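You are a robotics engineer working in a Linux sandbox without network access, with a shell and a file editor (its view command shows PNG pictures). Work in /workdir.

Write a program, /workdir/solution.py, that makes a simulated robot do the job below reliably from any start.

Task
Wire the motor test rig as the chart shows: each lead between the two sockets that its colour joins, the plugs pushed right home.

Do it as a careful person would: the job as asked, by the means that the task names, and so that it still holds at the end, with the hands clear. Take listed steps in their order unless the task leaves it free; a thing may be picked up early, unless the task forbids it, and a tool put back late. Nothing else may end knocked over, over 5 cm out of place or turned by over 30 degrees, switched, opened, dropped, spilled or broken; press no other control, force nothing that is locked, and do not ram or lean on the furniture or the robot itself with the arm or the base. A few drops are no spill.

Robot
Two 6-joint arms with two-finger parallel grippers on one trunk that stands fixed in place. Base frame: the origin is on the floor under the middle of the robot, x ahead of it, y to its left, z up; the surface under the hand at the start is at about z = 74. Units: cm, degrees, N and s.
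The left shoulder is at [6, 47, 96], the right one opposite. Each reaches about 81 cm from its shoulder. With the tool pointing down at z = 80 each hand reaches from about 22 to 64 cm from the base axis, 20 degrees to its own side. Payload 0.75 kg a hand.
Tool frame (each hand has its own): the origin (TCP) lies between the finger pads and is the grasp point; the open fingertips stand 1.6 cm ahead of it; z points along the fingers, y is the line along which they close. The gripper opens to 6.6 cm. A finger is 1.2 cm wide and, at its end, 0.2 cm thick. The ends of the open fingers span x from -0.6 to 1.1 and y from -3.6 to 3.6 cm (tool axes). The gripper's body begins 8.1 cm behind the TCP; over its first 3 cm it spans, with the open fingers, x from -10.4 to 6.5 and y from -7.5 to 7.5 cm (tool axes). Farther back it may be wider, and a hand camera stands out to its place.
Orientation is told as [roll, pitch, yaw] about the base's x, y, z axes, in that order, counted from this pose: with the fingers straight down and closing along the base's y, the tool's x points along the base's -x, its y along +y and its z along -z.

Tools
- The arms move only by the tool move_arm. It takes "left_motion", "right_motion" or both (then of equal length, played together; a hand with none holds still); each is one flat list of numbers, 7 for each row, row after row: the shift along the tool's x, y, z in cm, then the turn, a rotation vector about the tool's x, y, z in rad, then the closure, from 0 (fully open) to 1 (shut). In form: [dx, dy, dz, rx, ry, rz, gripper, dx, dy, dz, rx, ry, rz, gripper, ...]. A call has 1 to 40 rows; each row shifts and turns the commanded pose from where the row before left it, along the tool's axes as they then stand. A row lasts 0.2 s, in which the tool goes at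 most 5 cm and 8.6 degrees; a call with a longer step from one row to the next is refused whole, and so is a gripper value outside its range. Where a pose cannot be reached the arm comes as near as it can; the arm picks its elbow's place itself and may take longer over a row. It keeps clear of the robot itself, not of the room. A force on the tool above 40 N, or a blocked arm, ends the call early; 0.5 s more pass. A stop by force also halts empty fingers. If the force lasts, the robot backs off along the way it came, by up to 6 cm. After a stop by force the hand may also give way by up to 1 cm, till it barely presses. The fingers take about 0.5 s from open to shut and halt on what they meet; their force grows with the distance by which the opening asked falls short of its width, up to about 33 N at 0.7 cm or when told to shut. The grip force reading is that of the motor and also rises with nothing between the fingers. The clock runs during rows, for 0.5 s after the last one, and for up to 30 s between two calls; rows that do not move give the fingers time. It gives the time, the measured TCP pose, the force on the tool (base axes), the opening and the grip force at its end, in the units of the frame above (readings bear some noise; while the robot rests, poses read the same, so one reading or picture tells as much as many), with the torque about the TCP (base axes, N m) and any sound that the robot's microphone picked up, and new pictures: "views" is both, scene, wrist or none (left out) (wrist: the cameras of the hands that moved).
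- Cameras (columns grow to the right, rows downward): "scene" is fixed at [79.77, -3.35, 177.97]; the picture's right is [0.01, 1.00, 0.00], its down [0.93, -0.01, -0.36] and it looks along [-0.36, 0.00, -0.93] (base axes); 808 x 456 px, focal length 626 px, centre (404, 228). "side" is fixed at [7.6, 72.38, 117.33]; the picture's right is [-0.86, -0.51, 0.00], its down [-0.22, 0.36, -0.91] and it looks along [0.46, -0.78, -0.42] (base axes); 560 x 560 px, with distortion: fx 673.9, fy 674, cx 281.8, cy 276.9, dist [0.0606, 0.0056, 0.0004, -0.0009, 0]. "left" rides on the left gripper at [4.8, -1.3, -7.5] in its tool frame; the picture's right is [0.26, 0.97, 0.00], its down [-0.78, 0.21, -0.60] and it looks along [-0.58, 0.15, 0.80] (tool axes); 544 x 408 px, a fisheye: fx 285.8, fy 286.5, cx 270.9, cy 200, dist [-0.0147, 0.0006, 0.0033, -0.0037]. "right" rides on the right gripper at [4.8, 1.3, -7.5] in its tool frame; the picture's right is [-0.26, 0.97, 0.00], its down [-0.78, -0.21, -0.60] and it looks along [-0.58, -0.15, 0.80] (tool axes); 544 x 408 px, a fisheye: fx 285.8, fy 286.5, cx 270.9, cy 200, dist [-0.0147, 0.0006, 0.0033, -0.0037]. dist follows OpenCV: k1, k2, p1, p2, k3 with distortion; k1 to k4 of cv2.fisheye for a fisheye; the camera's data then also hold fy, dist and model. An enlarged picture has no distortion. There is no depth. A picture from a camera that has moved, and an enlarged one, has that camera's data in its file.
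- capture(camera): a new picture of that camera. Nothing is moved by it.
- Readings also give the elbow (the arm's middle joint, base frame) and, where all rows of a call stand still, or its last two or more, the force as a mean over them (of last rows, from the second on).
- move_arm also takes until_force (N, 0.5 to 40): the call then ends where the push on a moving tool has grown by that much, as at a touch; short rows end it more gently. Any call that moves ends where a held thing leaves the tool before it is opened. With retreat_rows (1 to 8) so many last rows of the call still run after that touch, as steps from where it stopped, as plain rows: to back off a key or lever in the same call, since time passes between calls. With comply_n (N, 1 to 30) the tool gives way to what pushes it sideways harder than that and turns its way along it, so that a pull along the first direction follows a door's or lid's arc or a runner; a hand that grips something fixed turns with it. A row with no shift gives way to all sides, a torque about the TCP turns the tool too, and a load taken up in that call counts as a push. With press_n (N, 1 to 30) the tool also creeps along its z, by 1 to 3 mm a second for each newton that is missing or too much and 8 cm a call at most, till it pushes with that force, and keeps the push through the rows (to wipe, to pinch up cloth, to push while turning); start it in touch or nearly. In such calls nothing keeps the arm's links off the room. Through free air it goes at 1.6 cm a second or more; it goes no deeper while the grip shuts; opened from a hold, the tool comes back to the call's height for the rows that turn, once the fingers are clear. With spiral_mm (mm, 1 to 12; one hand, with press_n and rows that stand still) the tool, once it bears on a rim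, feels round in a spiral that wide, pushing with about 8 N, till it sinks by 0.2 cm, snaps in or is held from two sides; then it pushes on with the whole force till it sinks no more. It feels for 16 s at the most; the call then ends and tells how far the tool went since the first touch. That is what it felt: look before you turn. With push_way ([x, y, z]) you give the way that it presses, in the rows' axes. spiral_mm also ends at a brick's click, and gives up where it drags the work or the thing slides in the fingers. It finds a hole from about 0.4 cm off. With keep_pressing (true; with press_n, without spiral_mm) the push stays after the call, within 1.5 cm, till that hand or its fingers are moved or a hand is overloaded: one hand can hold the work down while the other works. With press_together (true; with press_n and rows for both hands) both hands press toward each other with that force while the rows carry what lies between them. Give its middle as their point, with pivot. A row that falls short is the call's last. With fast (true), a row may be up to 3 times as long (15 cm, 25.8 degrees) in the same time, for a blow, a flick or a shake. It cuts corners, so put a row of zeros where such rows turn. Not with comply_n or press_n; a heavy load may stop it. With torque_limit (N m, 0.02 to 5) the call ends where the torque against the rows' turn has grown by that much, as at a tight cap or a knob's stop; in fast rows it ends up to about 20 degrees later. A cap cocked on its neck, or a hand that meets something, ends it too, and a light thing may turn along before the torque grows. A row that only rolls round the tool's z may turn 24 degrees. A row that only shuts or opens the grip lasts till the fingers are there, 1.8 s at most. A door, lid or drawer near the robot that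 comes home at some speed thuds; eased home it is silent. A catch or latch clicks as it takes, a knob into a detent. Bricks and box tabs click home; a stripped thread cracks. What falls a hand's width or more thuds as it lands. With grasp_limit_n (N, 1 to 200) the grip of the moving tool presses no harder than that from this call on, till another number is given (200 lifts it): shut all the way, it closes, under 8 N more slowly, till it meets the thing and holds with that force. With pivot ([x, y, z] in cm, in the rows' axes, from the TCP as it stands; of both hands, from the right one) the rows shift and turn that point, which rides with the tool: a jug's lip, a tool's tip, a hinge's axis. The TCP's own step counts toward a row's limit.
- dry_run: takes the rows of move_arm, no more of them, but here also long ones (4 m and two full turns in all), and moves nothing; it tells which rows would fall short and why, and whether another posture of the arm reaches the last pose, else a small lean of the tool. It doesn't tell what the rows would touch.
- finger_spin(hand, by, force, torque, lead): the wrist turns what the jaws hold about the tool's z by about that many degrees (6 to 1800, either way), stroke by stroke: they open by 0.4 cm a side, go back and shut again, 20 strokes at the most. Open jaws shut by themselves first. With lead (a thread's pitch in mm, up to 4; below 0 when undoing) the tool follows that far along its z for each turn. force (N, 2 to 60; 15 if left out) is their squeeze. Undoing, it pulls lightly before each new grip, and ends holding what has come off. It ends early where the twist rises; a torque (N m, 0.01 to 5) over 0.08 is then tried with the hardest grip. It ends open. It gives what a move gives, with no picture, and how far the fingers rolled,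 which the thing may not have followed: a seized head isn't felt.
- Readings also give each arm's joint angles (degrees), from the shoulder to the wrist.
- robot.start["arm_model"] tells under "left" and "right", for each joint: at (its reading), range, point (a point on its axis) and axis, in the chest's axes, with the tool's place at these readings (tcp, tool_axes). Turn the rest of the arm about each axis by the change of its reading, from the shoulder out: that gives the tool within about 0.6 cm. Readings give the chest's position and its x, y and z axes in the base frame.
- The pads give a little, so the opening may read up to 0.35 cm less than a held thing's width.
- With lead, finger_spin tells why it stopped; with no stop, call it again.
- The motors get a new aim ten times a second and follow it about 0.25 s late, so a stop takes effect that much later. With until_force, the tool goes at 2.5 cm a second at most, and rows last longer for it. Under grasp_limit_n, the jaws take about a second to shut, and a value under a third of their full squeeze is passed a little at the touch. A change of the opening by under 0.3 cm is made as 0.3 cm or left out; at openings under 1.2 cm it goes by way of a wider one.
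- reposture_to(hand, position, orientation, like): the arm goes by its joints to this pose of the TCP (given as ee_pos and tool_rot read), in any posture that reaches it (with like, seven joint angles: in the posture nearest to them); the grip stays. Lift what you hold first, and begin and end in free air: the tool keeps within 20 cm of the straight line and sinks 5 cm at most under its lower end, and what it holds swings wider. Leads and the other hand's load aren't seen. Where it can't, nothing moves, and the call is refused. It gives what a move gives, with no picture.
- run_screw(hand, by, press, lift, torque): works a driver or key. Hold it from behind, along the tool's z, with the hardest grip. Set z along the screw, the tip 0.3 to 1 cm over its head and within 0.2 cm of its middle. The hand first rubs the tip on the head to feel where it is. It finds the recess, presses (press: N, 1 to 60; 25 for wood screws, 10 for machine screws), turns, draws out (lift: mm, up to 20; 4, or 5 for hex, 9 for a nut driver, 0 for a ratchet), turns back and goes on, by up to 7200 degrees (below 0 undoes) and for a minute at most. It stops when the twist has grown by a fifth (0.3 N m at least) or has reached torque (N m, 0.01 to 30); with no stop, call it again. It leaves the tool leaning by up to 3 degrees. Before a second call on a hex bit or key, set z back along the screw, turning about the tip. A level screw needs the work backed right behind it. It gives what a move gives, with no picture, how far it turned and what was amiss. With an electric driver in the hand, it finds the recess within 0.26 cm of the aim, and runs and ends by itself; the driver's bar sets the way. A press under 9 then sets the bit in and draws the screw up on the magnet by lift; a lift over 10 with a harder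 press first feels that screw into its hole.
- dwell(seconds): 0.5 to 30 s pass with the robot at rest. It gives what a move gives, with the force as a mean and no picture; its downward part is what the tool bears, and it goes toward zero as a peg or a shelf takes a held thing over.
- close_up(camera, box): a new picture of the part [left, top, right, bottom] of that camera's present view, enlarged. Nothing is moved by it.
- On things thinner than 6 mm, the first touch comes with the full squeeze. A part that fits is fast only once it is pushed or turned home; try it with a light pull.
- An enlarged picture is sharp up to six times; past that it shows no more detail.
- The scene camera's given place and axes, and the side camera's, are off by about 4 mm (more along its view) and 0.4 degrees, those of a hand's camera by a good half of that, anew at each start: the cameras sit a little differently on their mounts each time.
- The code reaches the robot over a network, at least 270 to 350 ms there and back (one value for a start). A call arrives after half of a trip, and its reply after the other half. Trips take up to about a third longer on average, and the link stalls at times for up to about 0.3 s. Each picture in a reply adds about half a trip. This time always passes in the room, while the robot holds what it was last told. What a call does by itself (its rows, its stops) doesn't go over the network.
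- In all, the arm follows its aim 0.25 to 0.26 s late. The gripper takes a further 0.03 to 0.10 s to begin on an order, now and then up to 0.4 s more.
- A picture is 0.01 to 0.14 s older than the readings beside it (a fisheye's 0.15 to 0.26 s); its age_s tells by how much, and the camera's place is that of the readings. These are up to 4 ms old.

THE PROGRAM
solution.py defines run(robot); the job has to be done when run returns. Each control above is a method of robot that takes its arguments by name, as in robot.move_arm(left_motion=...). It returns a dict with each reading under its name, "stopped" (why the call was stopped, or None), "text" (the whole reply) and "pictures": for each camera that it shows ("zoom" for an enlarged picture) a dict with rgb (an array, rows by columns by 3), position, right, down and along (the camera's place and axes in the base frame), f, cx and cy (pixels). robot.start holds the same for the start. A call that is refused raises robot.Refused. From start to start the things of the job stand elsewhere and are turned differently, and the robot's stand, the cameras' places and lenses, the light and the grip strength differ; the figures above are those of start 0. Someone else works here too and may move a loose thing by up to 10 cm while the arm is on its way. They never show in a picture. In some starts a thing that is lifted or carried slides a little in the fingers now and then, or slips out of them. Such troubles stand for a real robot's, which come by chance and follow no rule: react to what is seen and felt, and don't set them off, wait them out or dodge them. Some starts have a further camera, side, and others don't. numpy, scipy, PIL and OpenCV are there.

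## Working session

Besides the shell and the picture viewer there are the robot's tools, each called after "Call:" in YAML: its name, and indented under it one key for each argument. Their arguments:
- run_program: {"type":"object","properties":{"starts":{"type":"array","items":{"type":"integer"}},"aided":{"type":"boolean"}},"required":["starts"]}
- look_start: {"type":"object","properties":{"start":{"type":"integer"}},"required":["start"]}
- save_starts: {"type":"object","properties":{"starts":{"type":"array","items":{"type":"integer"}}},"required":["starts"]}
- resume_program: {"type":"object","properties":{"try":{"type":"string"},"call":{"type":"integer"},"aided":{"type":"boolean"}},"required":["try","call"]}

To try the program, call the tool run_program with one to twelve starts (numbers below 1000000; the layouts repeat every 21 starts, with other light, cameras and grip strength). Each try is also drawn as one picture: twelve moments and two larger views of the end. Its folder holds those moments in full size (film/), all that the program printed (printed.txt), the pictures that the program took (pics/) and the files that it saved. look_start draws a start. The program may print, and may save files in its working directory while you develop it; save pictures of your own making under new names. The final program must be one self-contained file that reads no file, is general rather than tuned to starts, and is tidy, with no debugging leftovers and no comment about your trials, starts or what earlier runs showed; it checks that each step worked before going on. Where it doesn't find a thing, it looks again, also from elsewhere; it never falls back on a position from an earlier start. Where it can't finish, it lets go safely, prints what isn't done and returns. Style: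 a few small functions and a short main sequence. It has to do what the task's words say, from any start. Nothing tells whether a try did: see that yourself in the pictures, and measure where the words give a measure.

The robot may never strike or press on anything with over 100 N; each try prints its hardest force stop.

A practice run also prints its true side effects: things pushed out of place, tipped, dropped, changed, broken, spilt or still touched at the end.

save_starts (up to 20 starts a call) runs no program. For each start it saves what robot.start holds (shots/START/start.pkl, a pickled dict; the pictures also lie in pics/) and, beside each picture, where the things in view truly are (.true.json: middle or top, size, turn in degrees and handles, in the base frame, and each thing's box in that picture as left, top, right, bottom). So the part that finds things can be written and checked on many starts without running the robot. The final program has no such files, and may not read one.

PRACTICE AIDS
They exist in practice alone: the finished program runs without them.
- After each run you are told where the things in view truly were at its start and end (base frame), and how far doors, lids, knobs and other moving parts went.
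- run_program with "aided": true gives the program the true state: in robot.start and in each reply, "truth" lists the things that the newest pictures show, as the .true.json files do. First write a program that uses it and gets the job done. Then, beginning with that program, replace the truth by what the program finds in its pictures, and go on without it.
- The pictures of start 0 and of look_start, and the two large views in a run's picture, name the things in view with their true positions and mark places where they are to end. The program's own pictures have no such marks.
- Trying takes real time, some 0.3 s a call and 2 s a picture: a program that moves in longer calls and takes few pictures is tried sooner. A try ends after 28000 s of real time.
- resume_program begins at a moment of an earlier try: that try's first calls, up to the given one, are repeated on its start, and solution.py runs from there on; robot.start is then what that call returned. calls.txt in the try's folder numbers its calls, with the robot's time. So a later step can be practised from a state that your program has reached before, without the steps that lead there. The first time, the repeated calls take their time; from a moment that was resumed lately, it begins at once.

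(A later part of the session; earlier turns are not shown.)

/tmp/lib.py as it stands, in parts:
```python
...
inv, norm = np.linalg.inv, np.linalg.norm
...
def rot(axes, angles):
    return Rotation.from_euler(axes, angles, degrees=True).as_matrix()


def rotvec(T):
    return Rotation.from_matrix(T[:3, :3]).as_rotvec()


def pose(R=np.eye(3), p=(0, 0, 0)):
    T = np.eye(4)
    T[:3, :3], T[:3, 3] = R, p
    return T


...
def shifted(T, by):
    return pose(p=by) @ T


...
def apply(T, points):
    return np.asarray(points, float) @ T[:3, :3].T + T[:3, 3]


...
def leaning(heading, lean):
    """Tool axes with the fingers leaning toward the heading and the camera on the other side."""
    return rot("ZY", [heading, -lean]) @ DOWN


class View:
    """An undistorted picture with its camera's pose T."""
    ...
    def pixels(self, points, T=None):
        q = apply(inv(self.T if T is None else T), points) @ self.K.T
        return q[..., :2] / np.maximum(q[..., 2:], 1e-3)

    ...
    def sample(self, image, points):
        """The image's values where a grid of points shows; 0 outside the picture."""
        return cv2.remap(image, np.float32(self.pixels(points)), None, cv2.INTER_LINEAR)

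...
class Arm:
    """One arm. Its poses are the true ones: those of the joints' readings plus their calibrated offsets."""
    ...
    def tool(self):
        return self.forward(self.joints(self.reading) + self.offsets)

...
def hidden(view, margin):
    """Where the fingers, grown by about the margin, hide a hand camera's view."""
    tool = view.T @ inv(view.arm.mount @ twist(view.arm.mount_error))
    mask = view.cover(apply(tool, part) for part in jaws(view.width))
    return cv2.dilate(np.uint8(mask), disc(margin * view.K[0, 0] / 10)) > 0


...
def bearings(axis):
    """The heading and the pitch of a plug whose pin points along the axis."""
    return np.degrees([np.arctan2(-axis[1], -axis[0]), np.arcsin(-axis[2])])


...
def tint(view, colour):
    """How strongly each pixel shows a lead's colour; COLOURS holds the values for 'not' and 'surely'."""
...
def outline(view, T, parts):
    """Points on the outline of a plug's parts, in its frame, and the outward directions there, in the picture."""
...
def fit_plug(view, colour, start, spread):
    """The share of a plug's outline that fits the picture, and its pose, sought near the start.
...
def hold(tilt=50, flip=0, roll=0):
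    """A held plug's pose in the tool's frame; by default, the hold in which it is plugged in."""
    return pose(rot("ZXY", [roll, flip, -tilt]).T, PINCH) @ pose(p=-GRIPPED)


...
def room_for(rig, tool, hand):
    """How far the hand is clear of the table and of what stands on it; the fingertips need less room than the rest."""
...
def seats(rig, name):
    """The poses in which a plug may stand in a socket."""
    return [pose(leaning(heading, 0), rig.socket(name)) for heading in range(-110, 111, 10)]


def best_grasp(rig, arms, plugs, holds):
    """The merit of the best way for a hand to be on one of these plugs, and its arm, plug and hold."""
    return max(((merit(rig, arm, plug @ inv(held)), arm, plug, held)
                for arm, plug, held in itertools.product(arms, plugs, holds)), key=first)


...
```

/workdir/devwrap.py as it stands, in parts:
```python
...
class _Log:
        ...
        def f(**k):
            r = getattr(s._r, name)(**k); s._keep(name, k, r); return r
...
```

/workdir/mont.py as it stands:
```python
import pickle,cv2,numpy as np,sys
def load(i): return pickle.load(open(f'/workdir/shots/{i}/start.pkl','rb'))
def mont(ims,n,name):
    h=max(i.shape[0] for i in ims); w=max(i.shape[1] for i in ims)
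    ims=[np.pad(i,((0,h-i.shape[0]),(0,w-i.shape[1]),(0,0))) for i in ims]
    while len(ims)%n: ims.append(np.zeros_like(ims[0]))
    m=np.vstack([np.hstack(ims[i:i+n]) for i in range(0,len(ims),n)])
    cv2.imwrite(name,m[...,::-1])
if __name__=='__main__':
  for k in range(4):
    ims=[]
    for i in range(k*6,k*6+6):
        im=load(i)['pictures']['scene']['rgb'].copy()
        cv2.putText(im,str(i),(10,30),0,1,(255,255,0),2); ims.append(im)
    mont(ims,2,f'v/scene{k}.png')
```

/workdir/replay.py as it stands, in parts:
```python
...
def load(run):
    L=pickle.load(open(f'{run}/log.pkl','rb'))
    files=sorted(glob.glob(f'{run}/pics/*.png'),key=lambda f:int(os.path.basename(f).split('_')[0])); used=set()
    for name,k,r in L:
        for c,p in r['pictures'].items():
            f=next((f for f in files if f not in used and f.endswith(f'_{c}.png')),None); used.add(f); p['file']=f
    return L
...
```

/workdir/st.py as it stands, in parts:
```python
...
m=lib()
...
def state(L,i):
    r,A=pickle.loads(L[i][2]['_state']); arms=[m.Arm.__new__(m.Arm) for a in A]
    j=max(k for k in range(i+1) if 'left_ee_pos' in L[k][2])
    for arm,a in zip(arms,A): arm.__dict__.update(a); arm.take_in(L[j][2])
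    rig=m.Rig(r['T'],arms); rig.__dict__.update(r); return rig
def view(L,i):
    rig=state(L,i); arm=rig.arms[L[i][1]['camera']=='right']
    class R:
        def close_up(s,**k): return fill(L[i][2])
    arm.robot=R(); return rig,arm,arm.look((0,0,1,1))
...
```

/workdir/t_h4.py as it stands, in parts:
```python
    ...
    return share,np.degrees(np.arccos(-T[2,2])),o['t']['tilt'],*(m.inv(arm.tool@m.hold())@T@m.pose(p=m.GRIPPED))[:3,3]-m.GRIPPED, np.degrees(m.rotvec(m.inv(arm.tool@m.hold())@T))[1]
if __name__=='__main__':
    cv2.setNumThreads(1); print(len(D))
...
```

View /workdir/v/m.png

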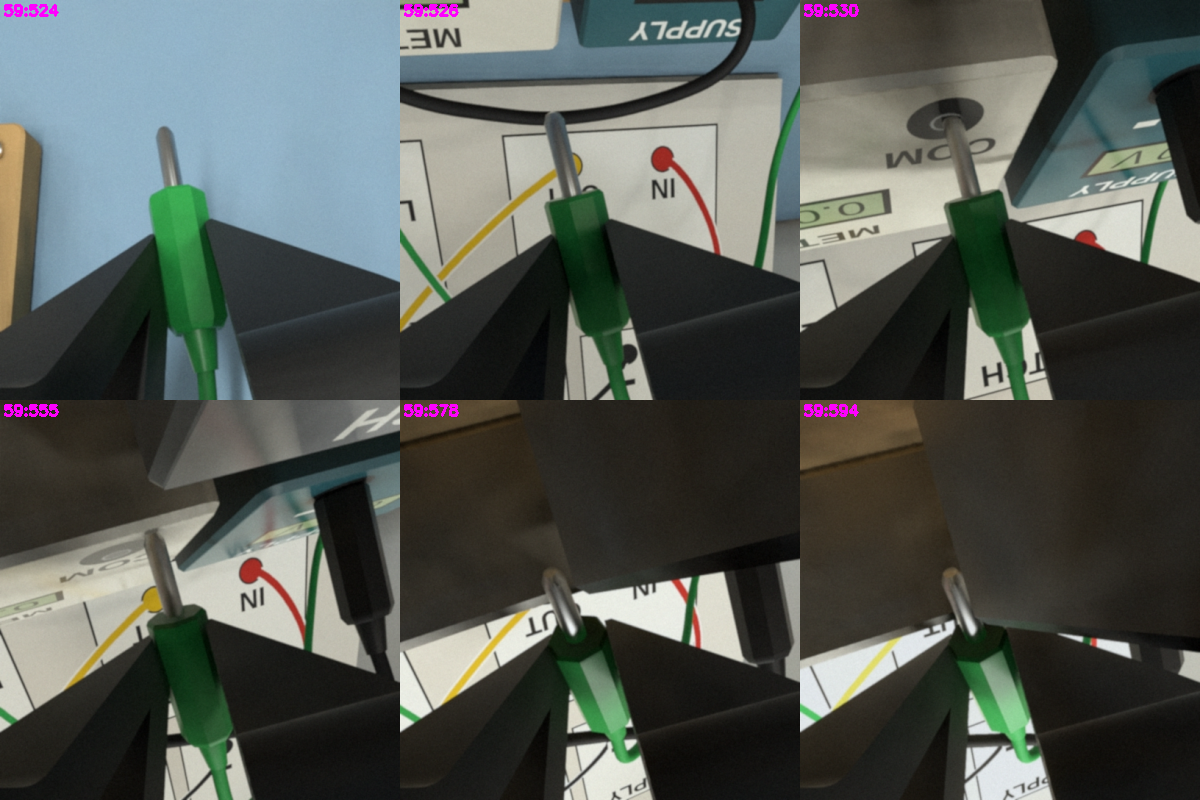

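```bash
cd /workdir && cat mk_held.py; cat replay.py | head -40; cat > mk_tilt.py <<'EOF'
from st import *
import glob,re,random
out=[]
for d in sorted(glob.glob('runs/0*')):
    run=d.split('/')[1]
    if int(run[:3])<27: continue
    try: N=open(d+'/notes.txt').read().split('\n')
    except: continue
    col=None; first=False
    for l in N:
        w=l.split()
        if len(w)<3: continue
        if w[1]=='plugs': col=w[2]
        if w[1]=='held':
            t=re.search(r'T\[(.*), (.*), (.*)\]/(\d+)',l)
            if t: out.append((run,int(w[0][1:-1]),col,int(t.group(4)),float(t.group(3)),l))
pickle.dump(out,open('tilt.pkl','wb'))
up=[o for o in out if o[3]<66]
print(len(out),len(up),sum(o[3]>=9 for o in up))
for o in up:
    if o[3]>=12 and o[0][:3]!='034': print(o[0],o[2],o[5][:110])
EOF
python3 mk_tilt.py | cut -c1-140 | tail -70
```

```text
from st import *
out=[]
for run in sys.argv[1:]:
  L=load('runs/'+run); col=None
  for l in open(f'runs/{run}/notes.txt'):
    w=l.split()
    if len(w)<2: continue
    if w[1]=='plugs': col=w[2]
    if w[1]=='held':
        i=int(w[0][1:-1]); rig,arm,v=view(L,i); arm.robot=None; arm.view=None
        p=m.apply(arm.tool,m.PINCH)
        T=[t for t in L[i][2].get('truth',[]) if t['name'].endswith(' plug') and t['name'].split()[0] in m.COLOURS and np.linalg.norm(np.array(t['centre'])-p)<2.5]
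        if T and arm.width>.9:
            t=min(T,key=lambda t:np.linalg.norm(np.array(t['centre'])-p))
            out.append(dict(run=run,i=i,col=t['name'].split()[0],t=t,arm={k:x for k,x in arm.__dict__.items()},v={k:x for k,x in v.__dict__.items() if k not in('arm','rgb')},file=L[i][2]['pictures']['zoom']['file']))
pickle.dump(out,open('held.pkl','wb')); print(len(out))
import collections
print(collections.Counter((o['col'],o['t']['tilt']>30) for o in out))
import pickle,glob,cv2,numpy as np,types,sys,os
def load(run):
    L=pickle.load(open(f'{run}/log.pkl','rb'))
    files=sorted(glob.glob(f'{run}/pics/*.png'),key=lambda f:int(os.path.basename(f).split('_')[0])); used=set()
    for name,k,r in L:
        for c,p in r['pictures'].items():
            f=next((f for f in files if f not in used and f.endswith(f'_{c}.png')),None); used.add(f); p['file']=f
    return L
def fill(r):
    r=dict(r); r['pictures']={c:dict(p,rgb=cv2.imread(p['file'])[...,::-1].copy()) for c,p in r['pictures'].items() if p['file']}; return r
class End(BaseException): pass
class Replay:
    class Refused(Exception): pass
    def __init__(s,run,upto=1e9):
        s.L=load(run); s.i=0; s.start=fill(s.L[0][2]); s.upto=upto
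    def __getattr__(s,name):
        def f(**k):
            s.i+=1
            if s.i>=min(len(s.L),s.upto+1): raise End('end')
            if s.L[s.i][0]!=name: raise End(f'diverged at {s.i}: {name} vs {s.L[s.i][0]}')
            return fill(s.L[s.i][2])
        return f
def module(path):
    m=types.ModuleType('sol'); exec(compile(open(path).read(),path,'exec'),m.__dict__); m._live=True; return m
def lib():
    m=types.ModuleType('sol'); src=''.join(open(f).read() for f in sorted(glob.glob('/workdir/src/*.py')))
    open('/tmp/lib.py','w').write(src); exec(compile(src,'/tmp/lib.py','exec'),m.__dict__); m.dbg=lambda *a:None; return m
np.set_printoptions(suppress=True,precision=2,linewidth=200)
1975 1334 104
027_start11 red [759] held 0.65 1.03 [0.8  0.1  0.11] [-1.63  5.93  0.07] T[53.7, 7.4, 87.7]/18
027_start11 red [764] held 0.72 1.03 [ 0.97  0.06 -0.1 ] [-1.12 12.38  0.08] T[53.1, 6.6, 80.8]/12
027_start4 red [678] held 0.7 1.03 [ 0.15  0.25 -0.3 ] [-0.46 -0.92 -0.23] T[40.6, -5.1, 79.3]/43
027_start6 blue [395] held 0.62 1.04 [-0.31 -0.01 -0.12] [ 0.23 -1.42  0.31] T[37.9, -17.3, 78.4]/57
027_start6 blue [397] held 0.68 1.04 [-0.4   0.07  0.01] [-1.8  -0.83  0.4 ] T[44.6, -10.9, 88.1]/12
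027_start6 blue [403] held 0.7 1.04 [-0.53  0.09 -0.03] [-2.64 -3.42  0.38] T[43.8, -11.4, 80.8]/12
027_start6 blue [464] held 0.72 1.05 [ 0.84 -0.1  -0.49] [ 0.36 13.51 -0.95] T[44.3, -11.4, 88.9]/16
027_start6 blue [469] held 0.67 1.05 [ 1.16 -0.12 -0.64] [ 0.92 19.62 -1.17] T[43.3, -11.5, 79.3]/13
029_start13 green [661] held 0.59 1.06 [0.07 0.02 0.03] [-0.35  1.06  0.44] T[44.5, 10.9, 79.8]/53
029_start17 blue [293] held 0.77 1.02 [1.16 0.04 0.04] [ 2.34 15.82 -0.92] T[53.9, -15.3, 81.4]/28
029_start17 blue [552] held 0.68 1.02 [0.49 0.01 0.36] [ 2.    8.53 -0.93] T[54.7, -14.3, 80.8]/17
029_start2 red [864] held 0.64 1.04 [ 0.46 -0.13  1.08] [0.79 0.42 1.17] T[55.5, 0.8, 91.2]/12
029_start2 red [870] held 0.71 1.04 [ 0.82 -0.09  0.91] [-0.84  4.59  1.48] T[53.8, 0.9, 80.8]/18
029_start3 blue [289] held 0.75 1.05 [ 1.01 -0.03 -0.43] [ 0.24 15.39 -0.32] T[54.1, -14.2, 88.5]/12
029_start3 green [662] held 0.59 1.05 [ 0.05  0.06 -0.22] [-1.14 -0.67 -0.06] T[45.6, 10.5, 79.2]/47
029_start9 green [552] held 0.52 1.04 [ 0.58  0.   -0.25] [ 0.11  7.63 -0.24] T[54.4, -13.4, 81.4]/21
031_start22 yellow [146] held 0.66 1.02 [ 0.98 -0.07 -0.25] [ 0.98 13.23  0.06] T[53.6, -10.3, 88.3]/21
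031_start30 yellow [157] held 0.41 1.03 [ 0.28 -0.06 -0.45] [ 2.36  1.81 -0.13] T[54.1, -20.0, 89.4]/44
031_start30 yellow [162] held 0.41 1.03 [ 0.24 -0.11 -0.88] [1.53 4.17 0.12] T[53.8, -20.8, 79.6]/48
031_start35 green [508] held 0.69 1.05 [ 0.79 -0.01 -0.31] [ 1.09 13.99 -0.33] T[53.6, -2.6, 89.0]/18
031_start36 blue [279] held 0.77 1.04 [ 0.89 -0.01 -0.51] [ 0.67 14.11  0.17] T[44.6, -16.7, 88.5]/12
032_start1 yellow [282] held 0.72 1.06 [ 0.02 -0.02  0.02] [-0.35 -0.26 -0.44] T[38.1, 10.8, 78.8]/64
032_start18 yellow [193] held 0.61 1.06 [0.24 0.   0.1 ] [ 1.44  2.53 -0.09] T[53.9, -22.7, 87.8]/19
032_start18 yellow [197] held 0.62 1.04 [ 0.28  0.06 -0.02] [ 1.72  2.31 -0.29] T[54.6, -22.9, 80.7]/17
032_start18 yellow [218] held 0.51 1.04 [ 0.65 -0.03 -0.29] [ 4.92 12.59 -0.54] T[54.8, -25.9, 76.2]/35
032_start18 yellow [341] held 0.69 1.04 [ 0.66  0.01 -0.26] [ 1.66  8.68 -0.46] T[44.7, -20.9, 83.2]/22
032_start18 yellow [358] held 0.77 1.04 [ 0.78  0.05 -0.41] [ 1.73 15.66 -0.8 ] T[44.4, -20.5, 83.0]/13
032_start27 green [302] held 0.71 1.02 [ 0.6  -0.05  0.79] [-2.8   6.84  1.03] T[53.9, -2.4, 88.1]/31
032_start27 green [308] held 0.71 1.03 [ 0.82 -0.05  0.52] [-2.04 18.86  0.26] T[55.0, -2.5, 80.7]/22
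032_start36 yellow [406] held 0.72 1.1 [-0.24 -0.   -0.08] [-0.19 -9.59  0.28] T[39.8, -1.5, 79.0]/51
032_start41 yellow [232] held 0.74 1.04 [0.52 0.06 0.06] [-2.62  3.9   1.28] T[45.3, -7.1, 83.0]/19
032_start41 yellow [236] held 0.7 1.04 [ 0.65  0.03 -0.03] [-2.71  5.42  1.49] T[45.4, -7.9, 80.7]/16
032_start41 yellow [252] held 0.76 1.04 [ 0.69  0.02 -0.18] [-2.76  8.31  1.44] T[44.5, -7.9, 82.7]/13
032_start41 yellow [362] held 0.72 1.04 [ 0.6   0.11 -0.38] [ 0.05  0.4  -1.91] T[45.8, -16.4, 83.0]/13
032_start6 yellow [226] held 0.75 1.04 [ 0.32 -0.06 -0.39] [ 1.12  1.38 -0.32] T[53.5, -17.4, 82.7]/12
033_start1 yellow [341] held 0.66 1.06 [ 0.58 -0.08 -0.24] [0.08 7.91 0.81] T[44.1, -7.3, 82.1]/15
035_start45 green [727] held 0.62 1.09 [ 0.03 -0.01 -0.35] [ 2.18 -5.88 -0.07] T[44.8, -7.4, 89.3]/12
035_start45 green [733] held 0.66 1.09 [-0.09  0.05 -0.36] [  0.55 -12.11  -0.29] T[44.4, -8.3, 80.8]/12
035_start54 red [689] held 0.7 1.03 [ 0.31 -0.01  0.05] [-2.31  2.07  0.22] T[53.5, 1.6, 88.3]/23
035_start54 red [694] held 0.58 1.03 [ 0.24 -0.02 -0.21] [-3.11  3.17  0.38] T[54.7, 1.9, 80.7]/17
035_start59 green [526] held 0.71 1.04 [ 0.24 -0.01 -0.33] [ 2.82  1.17 -0.22] T[54.1, -2.3, 88.8]/28
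035_start59 green [530] held 0.73 1.02 [ 0.45 -0.01 -0.44] [ 2.7   7.29 -0.13] T[54.9, -2.1, 80.6]/22
035_start59 green [547] held 0.83 1.02 [ 0.4  -0.02 -0.69] [ 2.96 14.91 -0.03] T[54.0, -2.4, 82.7]/12
035_start59 green [555] held 0.66 1.02 [ 0.52 -0.03 -0.91] [ 2.27 21.04  0.32] T[53.7, -1.7, 80.7]/17
035_start59 green [570] held 0.32 1.04 [ 0.41  0.06 -1.06] [ 3.44 22.87  0.16] T[54.2, -3.0, 83.5]/26
035_start59 green [578] held 0.33 1.04 [ 0.81 -0.02 -0.33] [ 5.02 23.7   0.01] T[53.6, -1.7, 79.8]/38
035_start59 green [594] held 0.41 1.04 [ 0.54 -0.16 -1.14] [ 3.04 21.46  0.24] T[53.3, -1.6, 79.4]/38
```

```bash
cd /workdir && cat > mk_tilt2.py <<'EOF'
from st import *
import random,collections
out=pickle.load(open('tilt.pkl','rb'))
up=[o for o in out if o[3]<50 and o[4]>80.6 and o[0][:3]!='034' and o[0][:3]>='029']
big=[o for o in up if o[3]>=8]; random.seed(1)
small=random.sample([o for o in up if o[3]<8],200)
D=[]; by=collections.defaultdict(list)
for o in big+small: by[o[0]].append(o)
for run,os_ in by.items():
    L=load('runs/'+run)
    for o in os_:
        rig,arm,v=view(L,o[1]); arm.robot=None; arm.view=None
        D.append(dict(run=run,i=o[1],col=o[2],tilt=o[3],arm=dict(arm.__dict__),v={k:x for k,x in v.__dict__.items() if k not in('arm','rgb')},file=L[o[1]][2]['pictures']['zoom']['file']))
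pickle.dump(D,open('tilt2.pkl','wb')); print(len(D),len(big))
EOF
python3 mk_tilt2.py; cat > tl.py <<'EOF'
from st import *
D=pickle.load(open('tilt2.pkl','rb'))
def get(d):
    arm=m.Arm.__new__(m.Arm); arm.__dict__.update(d['arm']); v=m.View.__new__(m.View); v.__dict__.update(d['v']); v.arm=arm; v.rgb=cv2.imread(d['file'])[...,::-1].copy(); return arm,v
def tilt(T): return np.degrees(np.arccos(-T[2,2]))
def pitch(arm,T): return np.degrees(m.rotvec(m.inv(arm.tool@m.hold())@T))[1]
def pitched(T,a): return T@m.pose(p=m.GRIPPED)@m.pose(m.rot('Y',a))@m.pose(p=-m.GRIPPED)
EOF
cat > t_tl1.py <<'EOF'
from tl import *
ims=[]
for d in [d for d in D if d['tilt']>=16][:14]:
    arm,v=get(d); base=arm.tool@m.hold(); s=''
    for a in (-10,0,10,20,30,40):
        sh,T=m.fit_plug(v,d['col'],pitched(base,a),np.array([2,2,1.5,.4,.1,.6]))
        x=(m.inv(base)@T@m.pose(p=m.GRIPPED))[:3,3]-m.GRIPPED
        s+=f' | {sh:.2f} {pitch(arm,T):3.0f} t{tilt(T):2.0f} x{x[0]:.2f}'
    print(d['run'][:3],d['run'][9:],d['i'],d['col'][:3],'T',d['tilt'],v.rgb.shape[0],s)
EOF
time python3 t_tl1.py
```

```text
248 48
029 17 293 blu T 28 544  | 0.50 -10 t18 x0.09 | 0.41   1 t 7 x0.77 | 0.58  12 t 4 x0.43 | 0.73  20 t12 x0.58 | 0.72  30 t22 x0.48 | 0.74  40 t32 x0.29
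029 17 552 blu T 17 544  | 0.47  -9 t14 x0.47 | 0.62   1 t 4 x0.43 | 0.64  11 t 6 x0.29 | 0.74  21 t16 x0.14 | 0.72  29 t24 x0.09 | 0.64  40 t35 x-0.03
029 2 870 red T 18 544  | 0.53 -10 t10 x-0.08 | 0.53   0 t 2 x-0.14 | 0.68  10 t10 x0.70 | 0.65  19 t19 x0.59 | 0.58  29 t29 x0.55 | 0.48  39 t39 x0.54
029 9 552 gre T 21 544  | 0.57  -9 t15 x0.78 | 0.55   0 t 5 x0.43 | 0.55  10 t 5 x0.30 | 0.54  21 t16 x0.34 | 0.59  30 t25 x0.30 | 0.62  38 t33 x0.44
031 22 146 yel T 21 544  | 0.58  -9 t 9 x0.85 | 0.62   1 t 3 x0.62 | 0.67  11 t11 x0.51 | 0.68  19 t19 x0.61 | 0.61  29 t29 x0.37 | 0.52  40 t40 x0.24
031 30 157 yel T 44 544  | 0.37 -10 t10 x0.03 | 0.33   0 t 1 x0.00 | 0.68  11 t12 x0.06 | 0.56  20 t20 x-0.09 | 0.59  30 t31 x-0.28 | 0.73  40 t40 x-0.28
031 35 508 gre T 18 544  | 0.52  -9 t10 x0.52 | 0.59   1 t 2 x0.38 | 0.60  11 t11 x0.49 | 0.70  19 t18 x0.50 | 0.64  29 t29 x0.17 | 0.58  39 t38 x0.02
032 18 193 yel T 19 544  | 0.58  -9 t 8 x0.28 | 0.60   1 t 2 x0.22 | 0.74  10 t12 x0.17 | 0.72  19 t20 x-0.06 | 0.55  29 t30 x-0.04 | 0.56  39 t41 x-0.52
032 18 197 yel T 17 544  | 0.46  -9 t12 x0.29 | 0.61   1 t 2 x0.27 | 0.64  11 t 8 x0.17 | 0.64  19 t16 x0.02 | 0.61  29 t26 x-0.05 | 0.54  39 t36 x-0.26
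032 18 341 yel T 22 544  | 0.43  -9 t 8 x0.40 | 0.68   2 t 6 x0.68 | 0.73  10 t13 x0.41 | 0.74  20 t22 x0.04 | 0.75  29 t31 x0.15 | 0.61  40 t42 x-0.04
032 27 302 gre T 31 544  | 0.44  -9 t 5 x0.50 | 0.63   1 t 6 x0.55 | 0.71  10 t14 x0.36 | 0.75  21 t25 x0.21 | 0.80  30 t34 x0.00 | 0.78  39 t42 x-0.03
032 27 308 gre T 22 544  | 0.56 -10 t16 x0.54 | 0.56   1 t 6 x0.46 | 0.67  10 t 4 x0.35 | 0.75  22 t15 x0.15 | 0.68  30 t23 x-0.12 | 0.73  39 t33 x0.01
032 41 232 yel T 19 544  | 0.69  -9 t13 x0.73 | 0.72   0 t 6 x0.53 | 0.79  11 t10 x0.37 | 0.85  20 t18 x0.09 | 0.80  29 t27 x0.12 | 0.72  38 t36 x-0.05
032 41 236 yel T 16 544  | 0.65  -9 t13 x0.66 | 0.71   1 t 3 x0.57 | 0.70  10 t 6 x0.38 | 0.72  20 t15 x0.15 | 0.64  28 t24 x0.20 | 0.61  39 t35 x0.06
real	0m13.481s
user	0m13.406s
sys	0m0.279s
```

```bash
cd /workdir && cat > t_tl2.py <<'EOF'
from tl import *
ims=[]
for d,a in [(d,a) for d in D if (d['run'],d['i']) in (('035_start59',526),('031_start22',146),('032_start27',302),('035_start54',689)) for a in (0,d['tilt'])]:
    arm,v=get(d); base=arm.tool@m.hold()
    sh,T=m.fit_plug(v,d['col'],pitched(base,a),np.array([2,2,1.5,.4,.1,.6]))
    im=v.rgb.copy(); im=(255*(im/255)**.6).astype(np.uint8); im[m.hidden(v,.05)]//=2
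    im=cv2.resize(im,None,fx=1.6,fy=1.6,interpolation=cv2.INTER_CUBIC)
    p,n=m.outline(v,T,[m.BODY,m.PIN,m.TAIL])
    for q in v.pixels(m.apply(T,p)): cv2.circle(im,tuple(np.int32(((q+.5)*1.6-.5)*8)),6,(255,0,255),-1,shift=3)
    c=int(v.pixels(T[:3,3])[0]*1.6); im=im[170:870,c-75:c+125].copy(); cv2.putText(im,f"{sh:.2f} {pitch(arm,T):.0f}/{d['tilt']}",(3,15),0,.5,(255,0,0),2); ims.append(im)
cv2.imwrite('v/m.png',np.hstack(ims)[...,::-1])
EOF
python3 t_tl2.py
```

```text
(no output)
```

View /workdir/v/m.png

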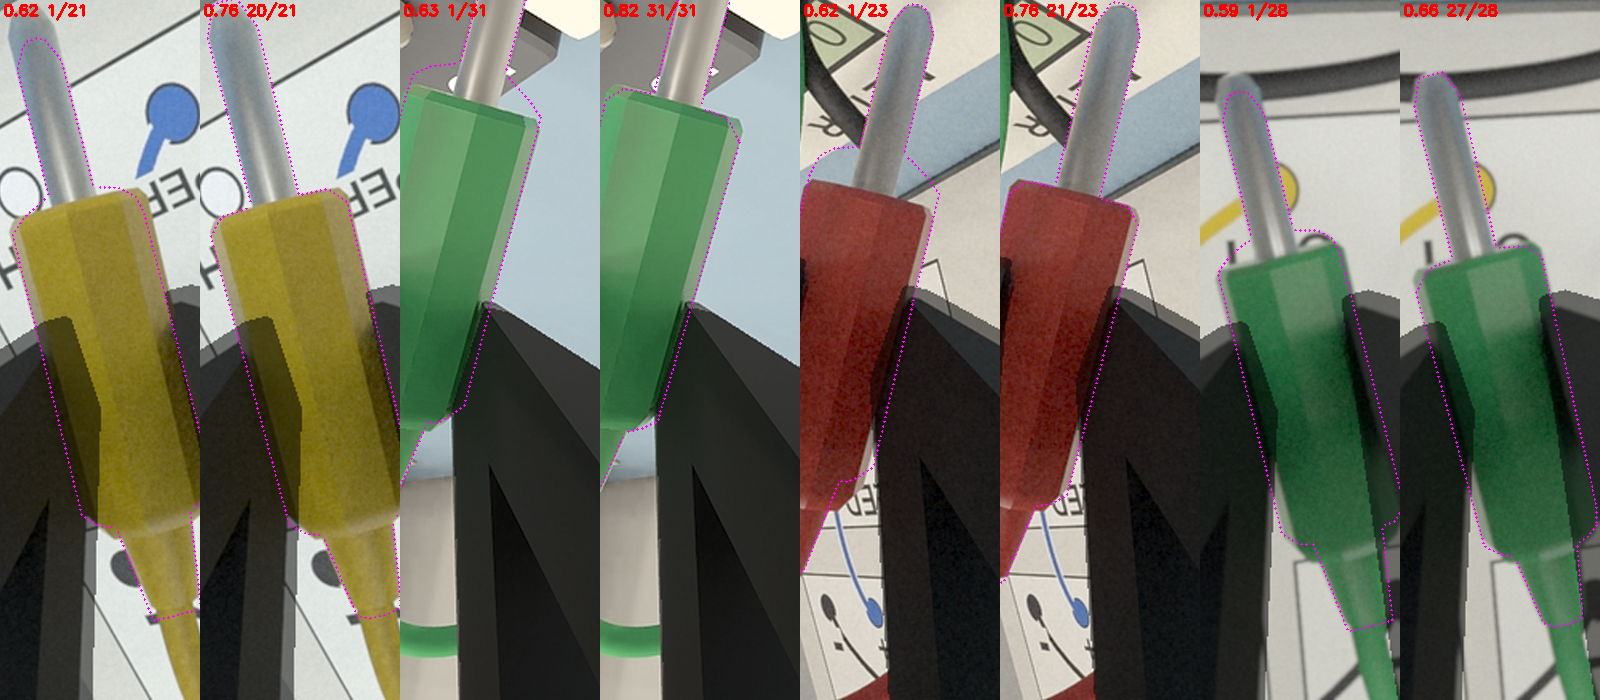

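```bash
cd /workdir && cat > t_tl3.py <<'EOF'
from tl import *
from multiprocessing import Pool
from scipy.optimize import least_squares
inv,norm,apply,twist,pose,unit=m.inv,m.norm,m.apply,m.twist,m.pose,m.unit
def fits(view,colour,start0,spread0,starts,W):
    hue, free = m.tint(view, colour)[..., None], np.float32(~m.hidden(view, .05))
    rgb = cv2.GaussianBlur(np.sqrt(np.float32(view.rgb)), (0, 0), .8) / 10
    pixel = norm(start0[:3, 3] - view.T[:3, 3]) / view.K[0, 0]
    spread, pivot = np.r_[np.radians(spread0[:3]), spread0[3:]], pose(p=m.GRIPPED)
    out=[]
    for a,along in starts:
        start=pitched(start0,a); x=spread*(0,0,0,0,0,along)
        placed=lambda x: start @ pivot @ twist(x) @ inv(pivot)
        for image, reach in ((hue, .4), (hue, .25), (rgb, .15), (rgb, .08), (rgb, .04)):
            points, normals = m.outline(view, placed(x), [m.BODY] if image is hue else [m.BODY, m.PIN, m.TAIL])
            steps = np.arange(-int(reach / pixel) - 3, int(reach / pixel) + 4)
            across = np.float32(view.pixels(apply(placed(x), points))[:, None] + steps[:, None] * normals[:, None])
            values, clear = (np.atleast_3d(cv2.remap(a, across, None, cv2.INTER_LINEAR)) for a in (image, free))
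            drops = (values[:, :-4] + values[:, 1:-3] - values[:, 3:-1] - values[:, 4:]) * (clear[:, :-4] * clear[:, 4:] > .99)
            drops = drops[..., 0] if image is hue else norm(drops, axis=2)
            in_view = clear[:, len(steps) // 2 - 3, 0] * clear[:, len(steps) // 2 + 3, 0] > .99
            found, edge = in_view & (drops.max(1) > .15), across[np.arange(len(points)), drops.argmax(1) + 2]
            ax=unit(np.diff(view.pixels(apply(placed(x),[(0,0,0),(0,0,1)])),axis=0)[0]); end=(normals@ax)**2
            wt=np.sqrt(1+W*end)[found]
            def misses(x): return ((view.pixels(apply(placed(x), points)) - edge) * normals).sum(1)[found] * pixel
            x = least_squares(lambda x: np.r_[wt*np.tanh(misses(x) / (reach / 3 + pixel)) / 2, x / spread], x, x_scale=spread, ftol=1e-4).x
        M=np.full(len(points),9.); M[found]=misses(x)
        out.append(dict(a=a,along=along,T=placed(x),x=x/spread,M=M[in_view],end=end[in_view],z=points[in_view,2],pixel=pixel))
    return out
def job(d):
    arm,v=get(d); res={}
    for W in (0,3):
        res[W]=fits(v,d['col'],arm.tool@m.hold()@m.pose(p=(0,0,(m.inv(m.hold())@arm.held)[2,3])),m.IN_HAND,[(a,al) for a in (-10,0,10,20,30,42) for al in (0,-.7,.7)],W)
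        for r in res[W]: r['tilt']=tilt(r['T']); r['pitch']=pitch(arm,r['T'])
    sh,T=m.fit_plug(v,d['col'],arm.plug,m.IN_HAND); res['old']=(sh,tilt(T),pitch(arm,T)); res['prev']=pitch(arm,arm.plug); res['toolt']=np.degrees(m.rotvec(m.inv(m.pose(m.leaning(m.bearings(-arm.tool[:3,2])[0],0)))@arm.tool@m.hold()))
    return res
if __name__=='__main__':
    cv2.setNumThreads(0)
    with Pool(2) as p: R=p.map(job,D,4)
    pickle.dump(R,open('tilt3.pkl','wb'))
EOF
time OMP_NUM_THREADS=1 OPENBLAS_NUM_THREADS=1 python3 t_tl3.py
cat > t_tl4.py <<'EOF'
from tl import *
R=pickle.load(open('tilt3.pkl','rb')); T=np.array([d['tilt'] for d in D]); big=T>=8
def rep(name,est):
    e=np.abs(np.array(est)-T); print(f"{name:34s} big: med {np.median(e[big]):.1f} >6: {(e[big]>6).sum()}/{big.sum()} >12: {(e[big]>12).sum()}  small: med {np.median(e[~big]):.1f} >3: {(e[~big]>3).sum()} >6: {(e[~big]>6).sum()} >12: {(e[~big]>12).sum()}")
rep('old',[r['old'][1] for r in R])
def score(f,w,tol,soft):
    wt=1+w*f['end']; good=np.exp(-(f['M']/tol)**2) if soft else np.abs(f['M'])<tol
    return (good*wt).sum()/(wt.sum()+5)
if __name__=='__main__':
  for W in (0,3):
    for w in (0,3,8):
        for tol,soft in ((.025,0),(.03,1)):
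            for pen in (.001,.003):
                rep(f'W{W} w{w} tol{tol} pen{pen}',[max(r[W],key=lambda f:score(f,w,tol,soft)-pen*abs(f['pitch'])-.005*(f['x']**2).sum())['tilt'] for r in R])
EOF
python3 t_tl4.py
```

```text
old                                big: med 6.8 >6: 25/48 >12: 14  small: med 1.3 >3: 17 >6: 0 >12: 0
W0 w0 tol0.025 pen0.001            big: med 2.5 >6: 10/48 >12: 2  small: med 1.3 >3: 33 >6: 8 >12: 1
W0 w0 tol0.025 pen0.003            big: med 2.5 >6: 9/48 >12: 3  small: med 1.3 >3: 33 >6: 6 >12: 0
W0 w0 tol0.03 pen0.001             big: med 2.4 >6: 8/48 >12: 3  small: med 1.2 >3: 26 >6: 5 >12: 0
W0 w0 tol0.03 pen0.003             big: med 2.4 >6: 10/48 >12: 4  small: med 1.2 >3: 21 >6: 2 >12: 0
W0 w3 tol0.025 pen0.001            big: med 2.3 >6: 5/48 >12: 2  small: med 1.3 >3: 26 >6: 8 >12: 2
W0 w3 tol0.025 pen0.003            big: med 2.4 >6: 7/48 >12: 2  small: med 1.4 >3: 23 >6: 5 >12: 0
W0 w3 tol0.03 pen0.001             big: med 2.3 >6: 7/48 >12: 2  small: med 1.2 >3: 24 >6: 7 >12: 2
W0 w3 tol0.03 pen0.003             big: med 2.4 >6: 8/48 >12: 2  small: med 1.2 >3: 19 >6: 2 >12: 0
W0 w8 tol0.025 pen0.001            big: med 2.4 >6: 5/48 >12: 2  small: med 1.4 >3: 27 >6: 12 >12: 3
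W0 w8 tol0.025 pen0.003            big: med 2.5 >6: 7/48 >12: 2  small: med 1.4 >3: 27 >6: 9 >12: 1
W0 w8 tol0.03 pen0.001             big: med 2.3 >6: 6/48 >12: 2  small: med 1.3 >3: 28 >6: 12 >12: 4
W0 w8 tol0.03 pen0.003             big: med 2.2 >6: 7/48 >12: 1  small: med 1.2 >3: 19 >6: 3 >12: 1
W3 w0 tol0.025 pen0.001            big: med 3.2 >6: 11/48 >12: 3  small: med 1.4 >3: 21 >6: 6 >12: 1
W3 w0 tol0.025 pen0.003            big: med 3.9 >6: 13/48 >12: 5  small: med 1.4 >3: 19 >6: 4 >12: 0
W3 w0 tol0.03 pen0.001             big: med 3.3 >6: 8/48 >12: 4  small: med 1.4 >3: 18 >6: 7 >12: 0
W3 w0 tol0.03 pen0.003             big: med 3.6 >6: 11/48 >12: 5  small: med 1.3 >3: 14 >6: 4 >12: 0
W3 w3 tol0.025 pen0.001            big: med 3.8 >6: 13/48 >12: 4  small: med 1.4 >3: 18 >6: 4 >12: 1
W3 w3 tol0.025 pen0.003            big: med 3.7 >6: 12/48 >12: 4  small: med 1.4 >3: 18 >6: 4 >12: 1
W3 w3 tol0.03 pen0.001             big: med 3.1 >6: 7/48 >12: 3  small: med 1.3 >3: 18 >6: 4 >12: 1
W3 w3 tol0.03 pen0.003             big: med 3.2 >6: 7/48 >12: 3  small: med 1.3 >3: 17 >6: 5 >12: 1
W3 w8 tol0.025 pen0.001            big: med 3.4 >6: 10/48 >12: 2  small: med 1.4 >3: 24 >6: 7 >12: 1
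W3 w8 tol0.025 pen0.003            big: med 3.5 >6: 12/48 >12: 3  small: med 1.3 >3: 21 >6: 5 >12: 1
W3 w8 tol0.03 pen0.001             big: med 2.5 >6: 6/48 >12: 2  small: med 1.3 >3: 19 >6: 6 >12: 2
W3 w8 tol0.03 pen0.003             big: med 3.0 >6: 6/48 >12: 2  small: med 1.3 >3: 17 >6: 5 >12: 1
real	2m30.875s
user	4m55.448s
sys	0m1.877s
```

```bash
cd /workdir && cat > t_tl5.py <<'EOF'
from t_tl4 import *
for name,keep in (('all',lambda f:1),('al0',lambda f:f['along']==0),('no42',lambda f:f['a']<40),('no-10',lambda f:f['a']>=0),('0,20,42',lambda f:f['a'] in(0,20,42)),('0,10,30',lambda f:f['a'] in(0,10,30))):
    for w in (1,3):
      for pen in (.002,.003,.004):
        rep(f'{name} w{w} pen{pen}',[max([f for f in r[0] if keep(f)],key=lambda f:score(f,w,.03,1)-pen*abs(f['pitch'])-.005*(f['x']**2).sum())['tilt'] for r in R])
for d,r in zip(D,R):
    f=max(r[0],key=lambda f:score(f,3,.03,1)-.003*abs(f['pitch'])-.005*(f['x']**2).sum())
    if abs(f['tilt']-d['tilt'])>5.5: print(d['run'],d['i'],d['col'],'T',d['tilt'],'est %.0f pitch %.0f'%(f['tilt'],f['pitch']),'old',np.round(r['old'],2),[f"{max(score(g,3,.03,1) for g in r[0] if g['a']==a):.2f}" for a in (-10,0,10,20,30,42)])
EOF
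python3 t_tl5.py | cut -c1-190
```

```text
old                                big: med 6.8 >6: 25/48 >12: 14  small: med 1.3 >3: 17 >6: 0 >12: 0
all w1 pen0.002                    big: med 2.4 >6: 8/48 >12: 2  small: med 1.2 >3: 22 >6: 4 >12: 0
all w1 pen0.003                    big: med 2.5 >6: 9/48 >12: 4  small: med 1.2 >3: 20 >6: 2 >12: 0
all w1 pen0.004                    big: med 2.5 >6: 11/48 >12: 5  small: med 1.2 >3: 19 >6: 2 >12: 0
all w3 pen0.002                    big: med 2.3 >6: 6/48 >12: 1  small: med 1.2 >3: 21 >6: 5 >12: 1
all w3 pen0.003                    big: med 2.4 >6: 8/48 >12: 2  small: med 1.2 >3: 19 >6: 2 >12: 0
all w3 pen0.004                    big: med 2.4 >6: 9/48 >12: 3  small: med 1.2 >3: 17 >6: 2 >12: 0
al0 w1 pen0.002                    big: med 2.4 >6: 6/48 >12: 2  small: med 1.3 >3: 21 >6: 4 >12: 0
al0 w1 pen0.003                    big: med 2.4 >6: 8/48 >12: 3  small: med 1.3 >3: 20 >6: 3 >12: 0
al0 w1 pen0.004                    big: med 2.2 >6: 10/48 >12: 3  small: med 1.2 >3: 19 >6: 2 >12: 0
al0 w3 pen0.002                    big: med 2.2 >6: 6/48 >12: 1  small: med 1.2 >3: 20 >6: 5 >12: 2
al0 w3 pen0.003                    big: med 2.2 >6: 8/48 >12: 1  small: med 1.2 >3: 19 >6: 3 >12: 0
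al0 w3 pen0.004                    big: med 2.4 >6: 9/48 >12: 2  small: med 1.2 >3: 19 >6: 3 >12: 0
no42 w1 pen0.002                   big: med 2.4 >6: 8/48 >12: 2  small: med 1.2 >3: 22 >6: 4 >12: 0
no42 w1 pen0.003                   big: med 2.5 >6: 9/48 >12: 4  small: med 1.2 >3: 20 >6: 2 >12: 0
no42 w1 pen0.004                   big: med 2.5 >6: 11/48 >12: 5  small: med 1.2 >3: 19 >6: 2 >12: 0
no42 w3 pen0.002                   big: med 2.2 >6: 5/48 >12: 1  small: med 1.2 >3: 21 >6: 5 >12: 1
no42 w3 pen0.003                   big: med 2.3 >6: 7/48 >12: 2  small: med 1.2 >3: 19 >6: 2 >12: 0
no42 w3 pen0.004                   big: med 2.4 >6: 9/48 >12: 4  small: med 1.2 >3: 17 >6: 2 >12: 0
no-10 w1 pen0.002                  big: med 2.4 >6: 9/48 >12: 2  small: med 1.2 >3: 15 >6: 3 >12: 0
no-10 w1 pen0.003                  big: med 2.5 >6: 10/48 >12: 3  small: med 1.2 >3: 14 >6: 2 >12: 0
no-10 w1 pen0.004                  big: med 2.6 >6: 13/48 >12: 5  small: med 1.2 >3: 13 >6: 2 >12: 0
no-10 w3 pen0.002                  big: med 2.3 >6: 7/48 >12: 1  small: med 1.2 >3: 15 >6: 4 >12: 1
no-10 w3 pen0.003                  big: med 2.4 >6: 10/48 >12: 2  small: med 1.2 >3: 13 >6: 2 >12: 0
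no-10 w3 pen0.004                  big: med 2.4 >6: 10/48 >12: 3  small: med 1.2 >3: 13 >6: 2 >12: 0
0,20,42 w1 pen0.002                big: med 2.4 >6: 10/48 >12: 2  small: med 1.2 >3: 15 >6: 1 >12: 0
0,20,42 w1 pen0.003                big: med 2.4 >6: 11/48 >12: 2  small: med 1.2 >3: 15 >6: 1 >12: 0
0,20,42 w1 pen0.004                big: med 2.6 >6: 13/48 >12: 3  small: med 1.2 >3: 15 >6: 1 >12: 0
0,20,42 w3 pen0.002                big: med 2.6 >6: 11/48 >12: 2  small: med 1.2 >3: 15 >6: 3 >12: 1
0,20,42 w3 pen0.003                big: med 2.6 >6: 12/48 >12: 2  small: med 1.2 >3: 15 >6: 2 >12: 1
0,20,42 w3 pen0.004                big: med 2.6 >6: 12/48 >12: 2  small: med 1.2 >3: 15 >6: 1 >12: 0
0,10,30 w1 pen0.002                big: med 2.7 >6: 10/48 >12: 2  small: med 1.2 >3: 15 >6: 3 >12: 0
0,10,30 w1 pen0.003                big: med 2.9 >6: 13/48 >12: 5  small: med 1.2 >3: 14 >6: 2 >12: 0
0,10,30 w1 pen0.004                big: med 3.3 >6: 15/48 >12: 6  small: med 1.2 >3: 13 >6: 2 >12: 0
0,10,30 w3 pen0.002                big: med 2.5 >6: 9/48 >12: 2  small: med 1.2 >3: 15 >6: 4 >12: 1
0,10,30 w3 pen0.003                big: med 3.0 >6: 10/48 >12: 2  small: med 1.2 >3: 13 >6: 2 >12: 0
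0,10,30 w3 pen0.004                big: med 3.0 >6: 12/48 >12: 5  small: med 1.2 >3: 13 >6: 2 >12: 0
029_start17 293 blue T 28 est 14 pitch 22 old [ 0.77  8.18 16.41] ['0.49', '0.53', '0.61', '0.61', '0.63', '0.62']
029_start17 437 blue T 9 est 3 pitch 8 old [0.85 2.08 6.2 ] ['0.64', '0.66', '0.67', '0.64', '0.67', '0.62']
029_start9 552 green T 21 est 28 pitch 33 old [0.54 2.72 7.79] ['0.48', '0.46', '0.50', '0.55', '0.55', '0.60']
031_start30 157 yellow T 44 est 15 pitch 15 old [0.41 2.15 1.81] ['0.41', '0.39', '0.60', '0.49', '0.50', '0.58']
035_start45 599 green T 8 est 2 pitch 1 old [0.19 0.71 0.57] ['0.14', '0.16', '0.19', '0.20', '0.22', '0.23']
035_start45 727 green T 12 est 3 pitch -7 old [ 0.62  1.81 -5.88] ['0.60', '0.56', '0.56', '0.38', '0.37', '0.46']
035_start59 547 green T 12 est 4 pitch 16 old [ 0.83  5.29 14.91] ['0.41', '0.40', '0.71', '0.67', '0.69', '0.53']
035_start59 555 green T 17 est 11 pitch 27 old [ 0.66  4.77 21.04] ['0.44', '0.31', '0.72', '0.72', '0.74', '0.72']
035_start59 570 green T 26 est 34 pitch 0 old [ 0.32 11.56 22.87] ['0.32', '0.33', '0.34', '0.30', '0.28', '0.33']
035_start48 595 green T 1 est 11 pitch 5 old [ 0.64  3.12 -9.04] ['0.52', '0.54', '0.56', '0.54', '0.45', '0.49']
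031_start37 163 yellow T 2 est 10 pitch 10 old [0.37 3.71 3.61] ['0.29', '0.27', '0.30', '0.31', '0.29', '0.30']
031_start37 527 black T 2 est 8 pitch 0 old [ 0.57  6.47 14.61] ['0.51', '0.52', '0.50', '0.53', '0.56', '0.52']
029_start8 255 blue T 1 est 7 pitch 6 old [0.63 4.92 3.79] ['0.52', '0.59', '0.61', '0.60', '0.39', '0.41']
```

```bash
cd /workdir && cat t_gap2.py | head -50; cat > t_pr.py <<'EOF'
from tl import *
for run in ('035_start59','035_start52','035_start42'):
    L=load('runs/'+run); rig=state(L,60); rig.mishaps=[]; rig.plugged={}; print(run,rig.T[:3,3])
    for name in ['SWITCH OUT','METER A','MOTOR +','SPEED WIPER','MOTOR -','SUPPLY -','METER COM','SPEED LOW','SUPPLY +','SWITCH IN']:
        s=''
        for arm in rig.arms:
            r,_,seat,_=m.best_grasp(rig,[arm],m.seats(rig,name),[m.hold()])
            if r<.45: continue
            s+=f' | {arm.side[0]} {r:.1f}:'
            for p in (8,15,22,30):
                h=pitched(m.hold(),p); up=[m.shifted(x,.4*m.UP) for x in m.seats(rig,name)]
                s+=f' {m.room_for(rig,m.shifted(seat,.4*m.UP)@m.inv(h),m.HAND):4.1f}/{m.best_grasp(rig,[arm],up,[h])[0]:4.1f}'
        print(name.ljust(12),s); rig.plugged[name]='x'
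EOF
python3 t_pr.py
```

```text
import glob,numpy as np
R=[]
for f in sorted(glob.glob('runs/03[12]_*/notes.txt')):
    for l in open(f):
        w=l.replace('[',' ').replace(']',' ').replace(',',' ').split()
        if len(w)>17 and w[1]=='gap' and 'T' in w:
            R.append((float(w[-2]),float(w[4]),float(w[5]),float(w[12]),float(w[13]),float(w[15]),w[2],f[5:-10],w[0]))
print(len(R))
for lab,sel in (('seated',lambda r:r[0]<79.35),('un',lambda r:79.35<r[0]<79.65)):
    S=[r for r in R if sel(r)]; print(lab,len(S))
    for r in sorted(S,key=lambda r:r[2]):
        if lab=='un' or r[2]<.3 or r[3]>.1 or r[5]>.09: print('  ',*r)
035_start59 [48.76 -5.26 78.15]
SWITCH OUT    | l 1.5:  1.5/ 1.5  1.3/ 1.5  0.4/ 1.4 -0.4/ 0.8 | r 1.5:  0.6/ 1.5  0.5/ 1.5 -0.8/ 1.3 -2.2/ 0.8
METER A       | r 1.5:  1.3/ 1.3  0.1/ 0.5 -0.7/-0.6 -1.9/-1.0
MOTOR +       | r 1.3:  1.0/ 0.9  0.5/ 0.1 -0.6/-0.2 -1.7/-0.9
SPEED WIPER   | l 1.1:  1.5/ 1.2  1.5/ 0.6  1.5/ 0.4  1.5/-3.1 | r 1.5:  1.5/ 1.5  1.5/ 1.5  1.5/ 1.5  1.5/ 1.5
MOTOR -       | r 1.4:  1.5/ 1.3  1.5/ 1.1  1.5/ 0.9  1.5/ 0.6
SUPPLY -      | l 1.5:  1.5/ 1.5  1.3/ 1.1  0.5/ 0.5 -0.4/-0.4 | r 1.0:  0.9/ 1.0  0.1/ 0.4 -0.8/-0.6 -2.2/-3.0
METER COM     | r 0.7:  0.2/ 0.2 -0.0/ 0.1 -0.8/-0.4 -2.2/-0.9
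SPEED LOW     | l 1.5:  1.5/ 1.5  1.5/ 1.2  1.5/ 0.6  1.5/ 0.3 | r 1.5:  1.5/ 1.5  1.5/ 1.5  1.5/ 1.5  1.5/ 1.2
SUPPLY +      | l 1.5:  1.5/ 1.5  1.5/ 1.4  1.5/ 1.1  1.1/ 0.6
SWITCH IN     | l 1.5:  1.5/ 1.5  1.5/ 1.5  1.2/ 1.5  0.6/ 1.1 | r 1.0:  1.5/ 1.3  1.5/ 1.4  1.5/ 1.0  1.5/ 0.2
035_start52 [49.05  4.65 78.15]
SWITCH OUT    | l 1.5:  1.5/ 1.5  1.5/ 1.5  1.5/ 1.5  1.5/ 1.3 | r 1.3:  0.6/ 1.4  0.5/ 0.8 -0.8/ 0.7 -2.2/-3.1
METER A       | l 1.4:  1.5/ 1.3  0.5/ 0.5 -0.8/-0.4 -1.0/-0.8 | r 1.2:  0.8/ 0.9  0.0/ 0.2 -0.8/-0.6 -1.9/-1.0
MOTOR +       | l 0.5:  0.8/ 0.6  0.1/ 0.1 -0.8/-0.8 -1.9/-1.9 | r 1.5:  1.5/ 1.5  0.5/ 0.5 -0.6/-0.5 -1.7/-0.9
SPEED WIPER   | l 1.5:  1.5/ 1.5  1.5/ 1.5  1.5/ 1.1  1.5/ 0.7 | r 1.5:  1.5/ 1.5  1.3/ 1.5  0.5/ 1.5 -0.4/ 0.8
MOTOR -       | r 1.4:  1.5/ 1.3  1.5/ 1.0  1.5/ 0.6  1.5/ 0.5
SUPPLY -      | l 1.5:  1.5/ 1.5  1.3/ 1.3  0.5/ 0.5 -0.4/-0.4
METER COM     | l 0.7:  0.2/ 0.2 -0.0/-0.0 -0.8/-0.6 -2.2/-1.9 | r 0.7:  0.6/ 0.6  0.2/-0.0 -0.8/-0.8 -2.2/-3.6
SPEED LOW     | l 1.5:  1.5/ 1.5  1.5/ 1.5  1.5/ 1.4  1.5/ 0.7 | r 1.0:  1.5/ 1.4  1.5/ 1.3  1.5/ 1.0  1.5/ 0.6
SUPPLY +      | l 1.5:  1.5/ 1.5  1.5/ 1.5  1.5/ 1.5  1.1/ 1.1
SWITCH IN     | l 1.5:  1.5/ 1.5  1.5/ 1.5  1.2/ 1.2  0.5/ 1.4
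035_start42 [ 50.58 -10.39  78.15]
SWITCH OUT    | l 1.5:  1.5/ 1.5  1.5/ 1.3  1.5/ 1.0  1.5/ 0.1 | r 1.5:  0.6/ 1.5  0.4/ 1.5 -0.8/ 1.4 -2.2/ 1.0
METER A       | r 1.5:  1.3/ 1.5  0.1/ 0.5 -0.7/-0.6 -1.9/-1.0
MOTOR +       | r 1.5:  1.5/ 1.0  1.4/ 0.7  0.9/-0.1  0.4/-0.3
SPEED WIPER   | r 1.5:  1.5/ 1.5  1.3/ 1.5  0.5/ 1.5 -0.4/ 1.5
MOTOR -       | r 1.5:  1.5/ 1.5  1.5/ 1.1  1.5/ 1.1  1.5/ 1.0
SUPPLY -      | l 1.2:  1.5/ 1.3  1.3/ 0.8  0.5/ 0.4  0.0/-3.4 | r 1.0:  0.9/ 1.0  0.1/ 0.4 -0.8/-0.6 -2.2/-1.7
METER COM     | r 0.7:  0.2/ 0.1 -0.0/ 0.1 -0.8/-0.4 -2.2/-0.9
SPEED LOW     | l 0.8:  0.7/ 0.8  0.7/ 0.7  0.7/ 0.0  0.6/-3.3 | r 1.5:  1.5/ 1.5  1.5/ 1.5  1.5/ 1.5  1.5/ 1.5
SUPPLY +      | l 1.5:  1.5/ 1.4  1.5/ 1.2  1.3/ 0.4  0.9/ 0.1
SWITCH IN     | l 1.5:  1.5/ 1.5  1.5/ 1.5  1.5/ 1.2  1.5/ 0.8 | r 1.5:  1.5/ 1.5  1.5/ 1.5  1.5/ 1.3  1.5/ 0.6
```

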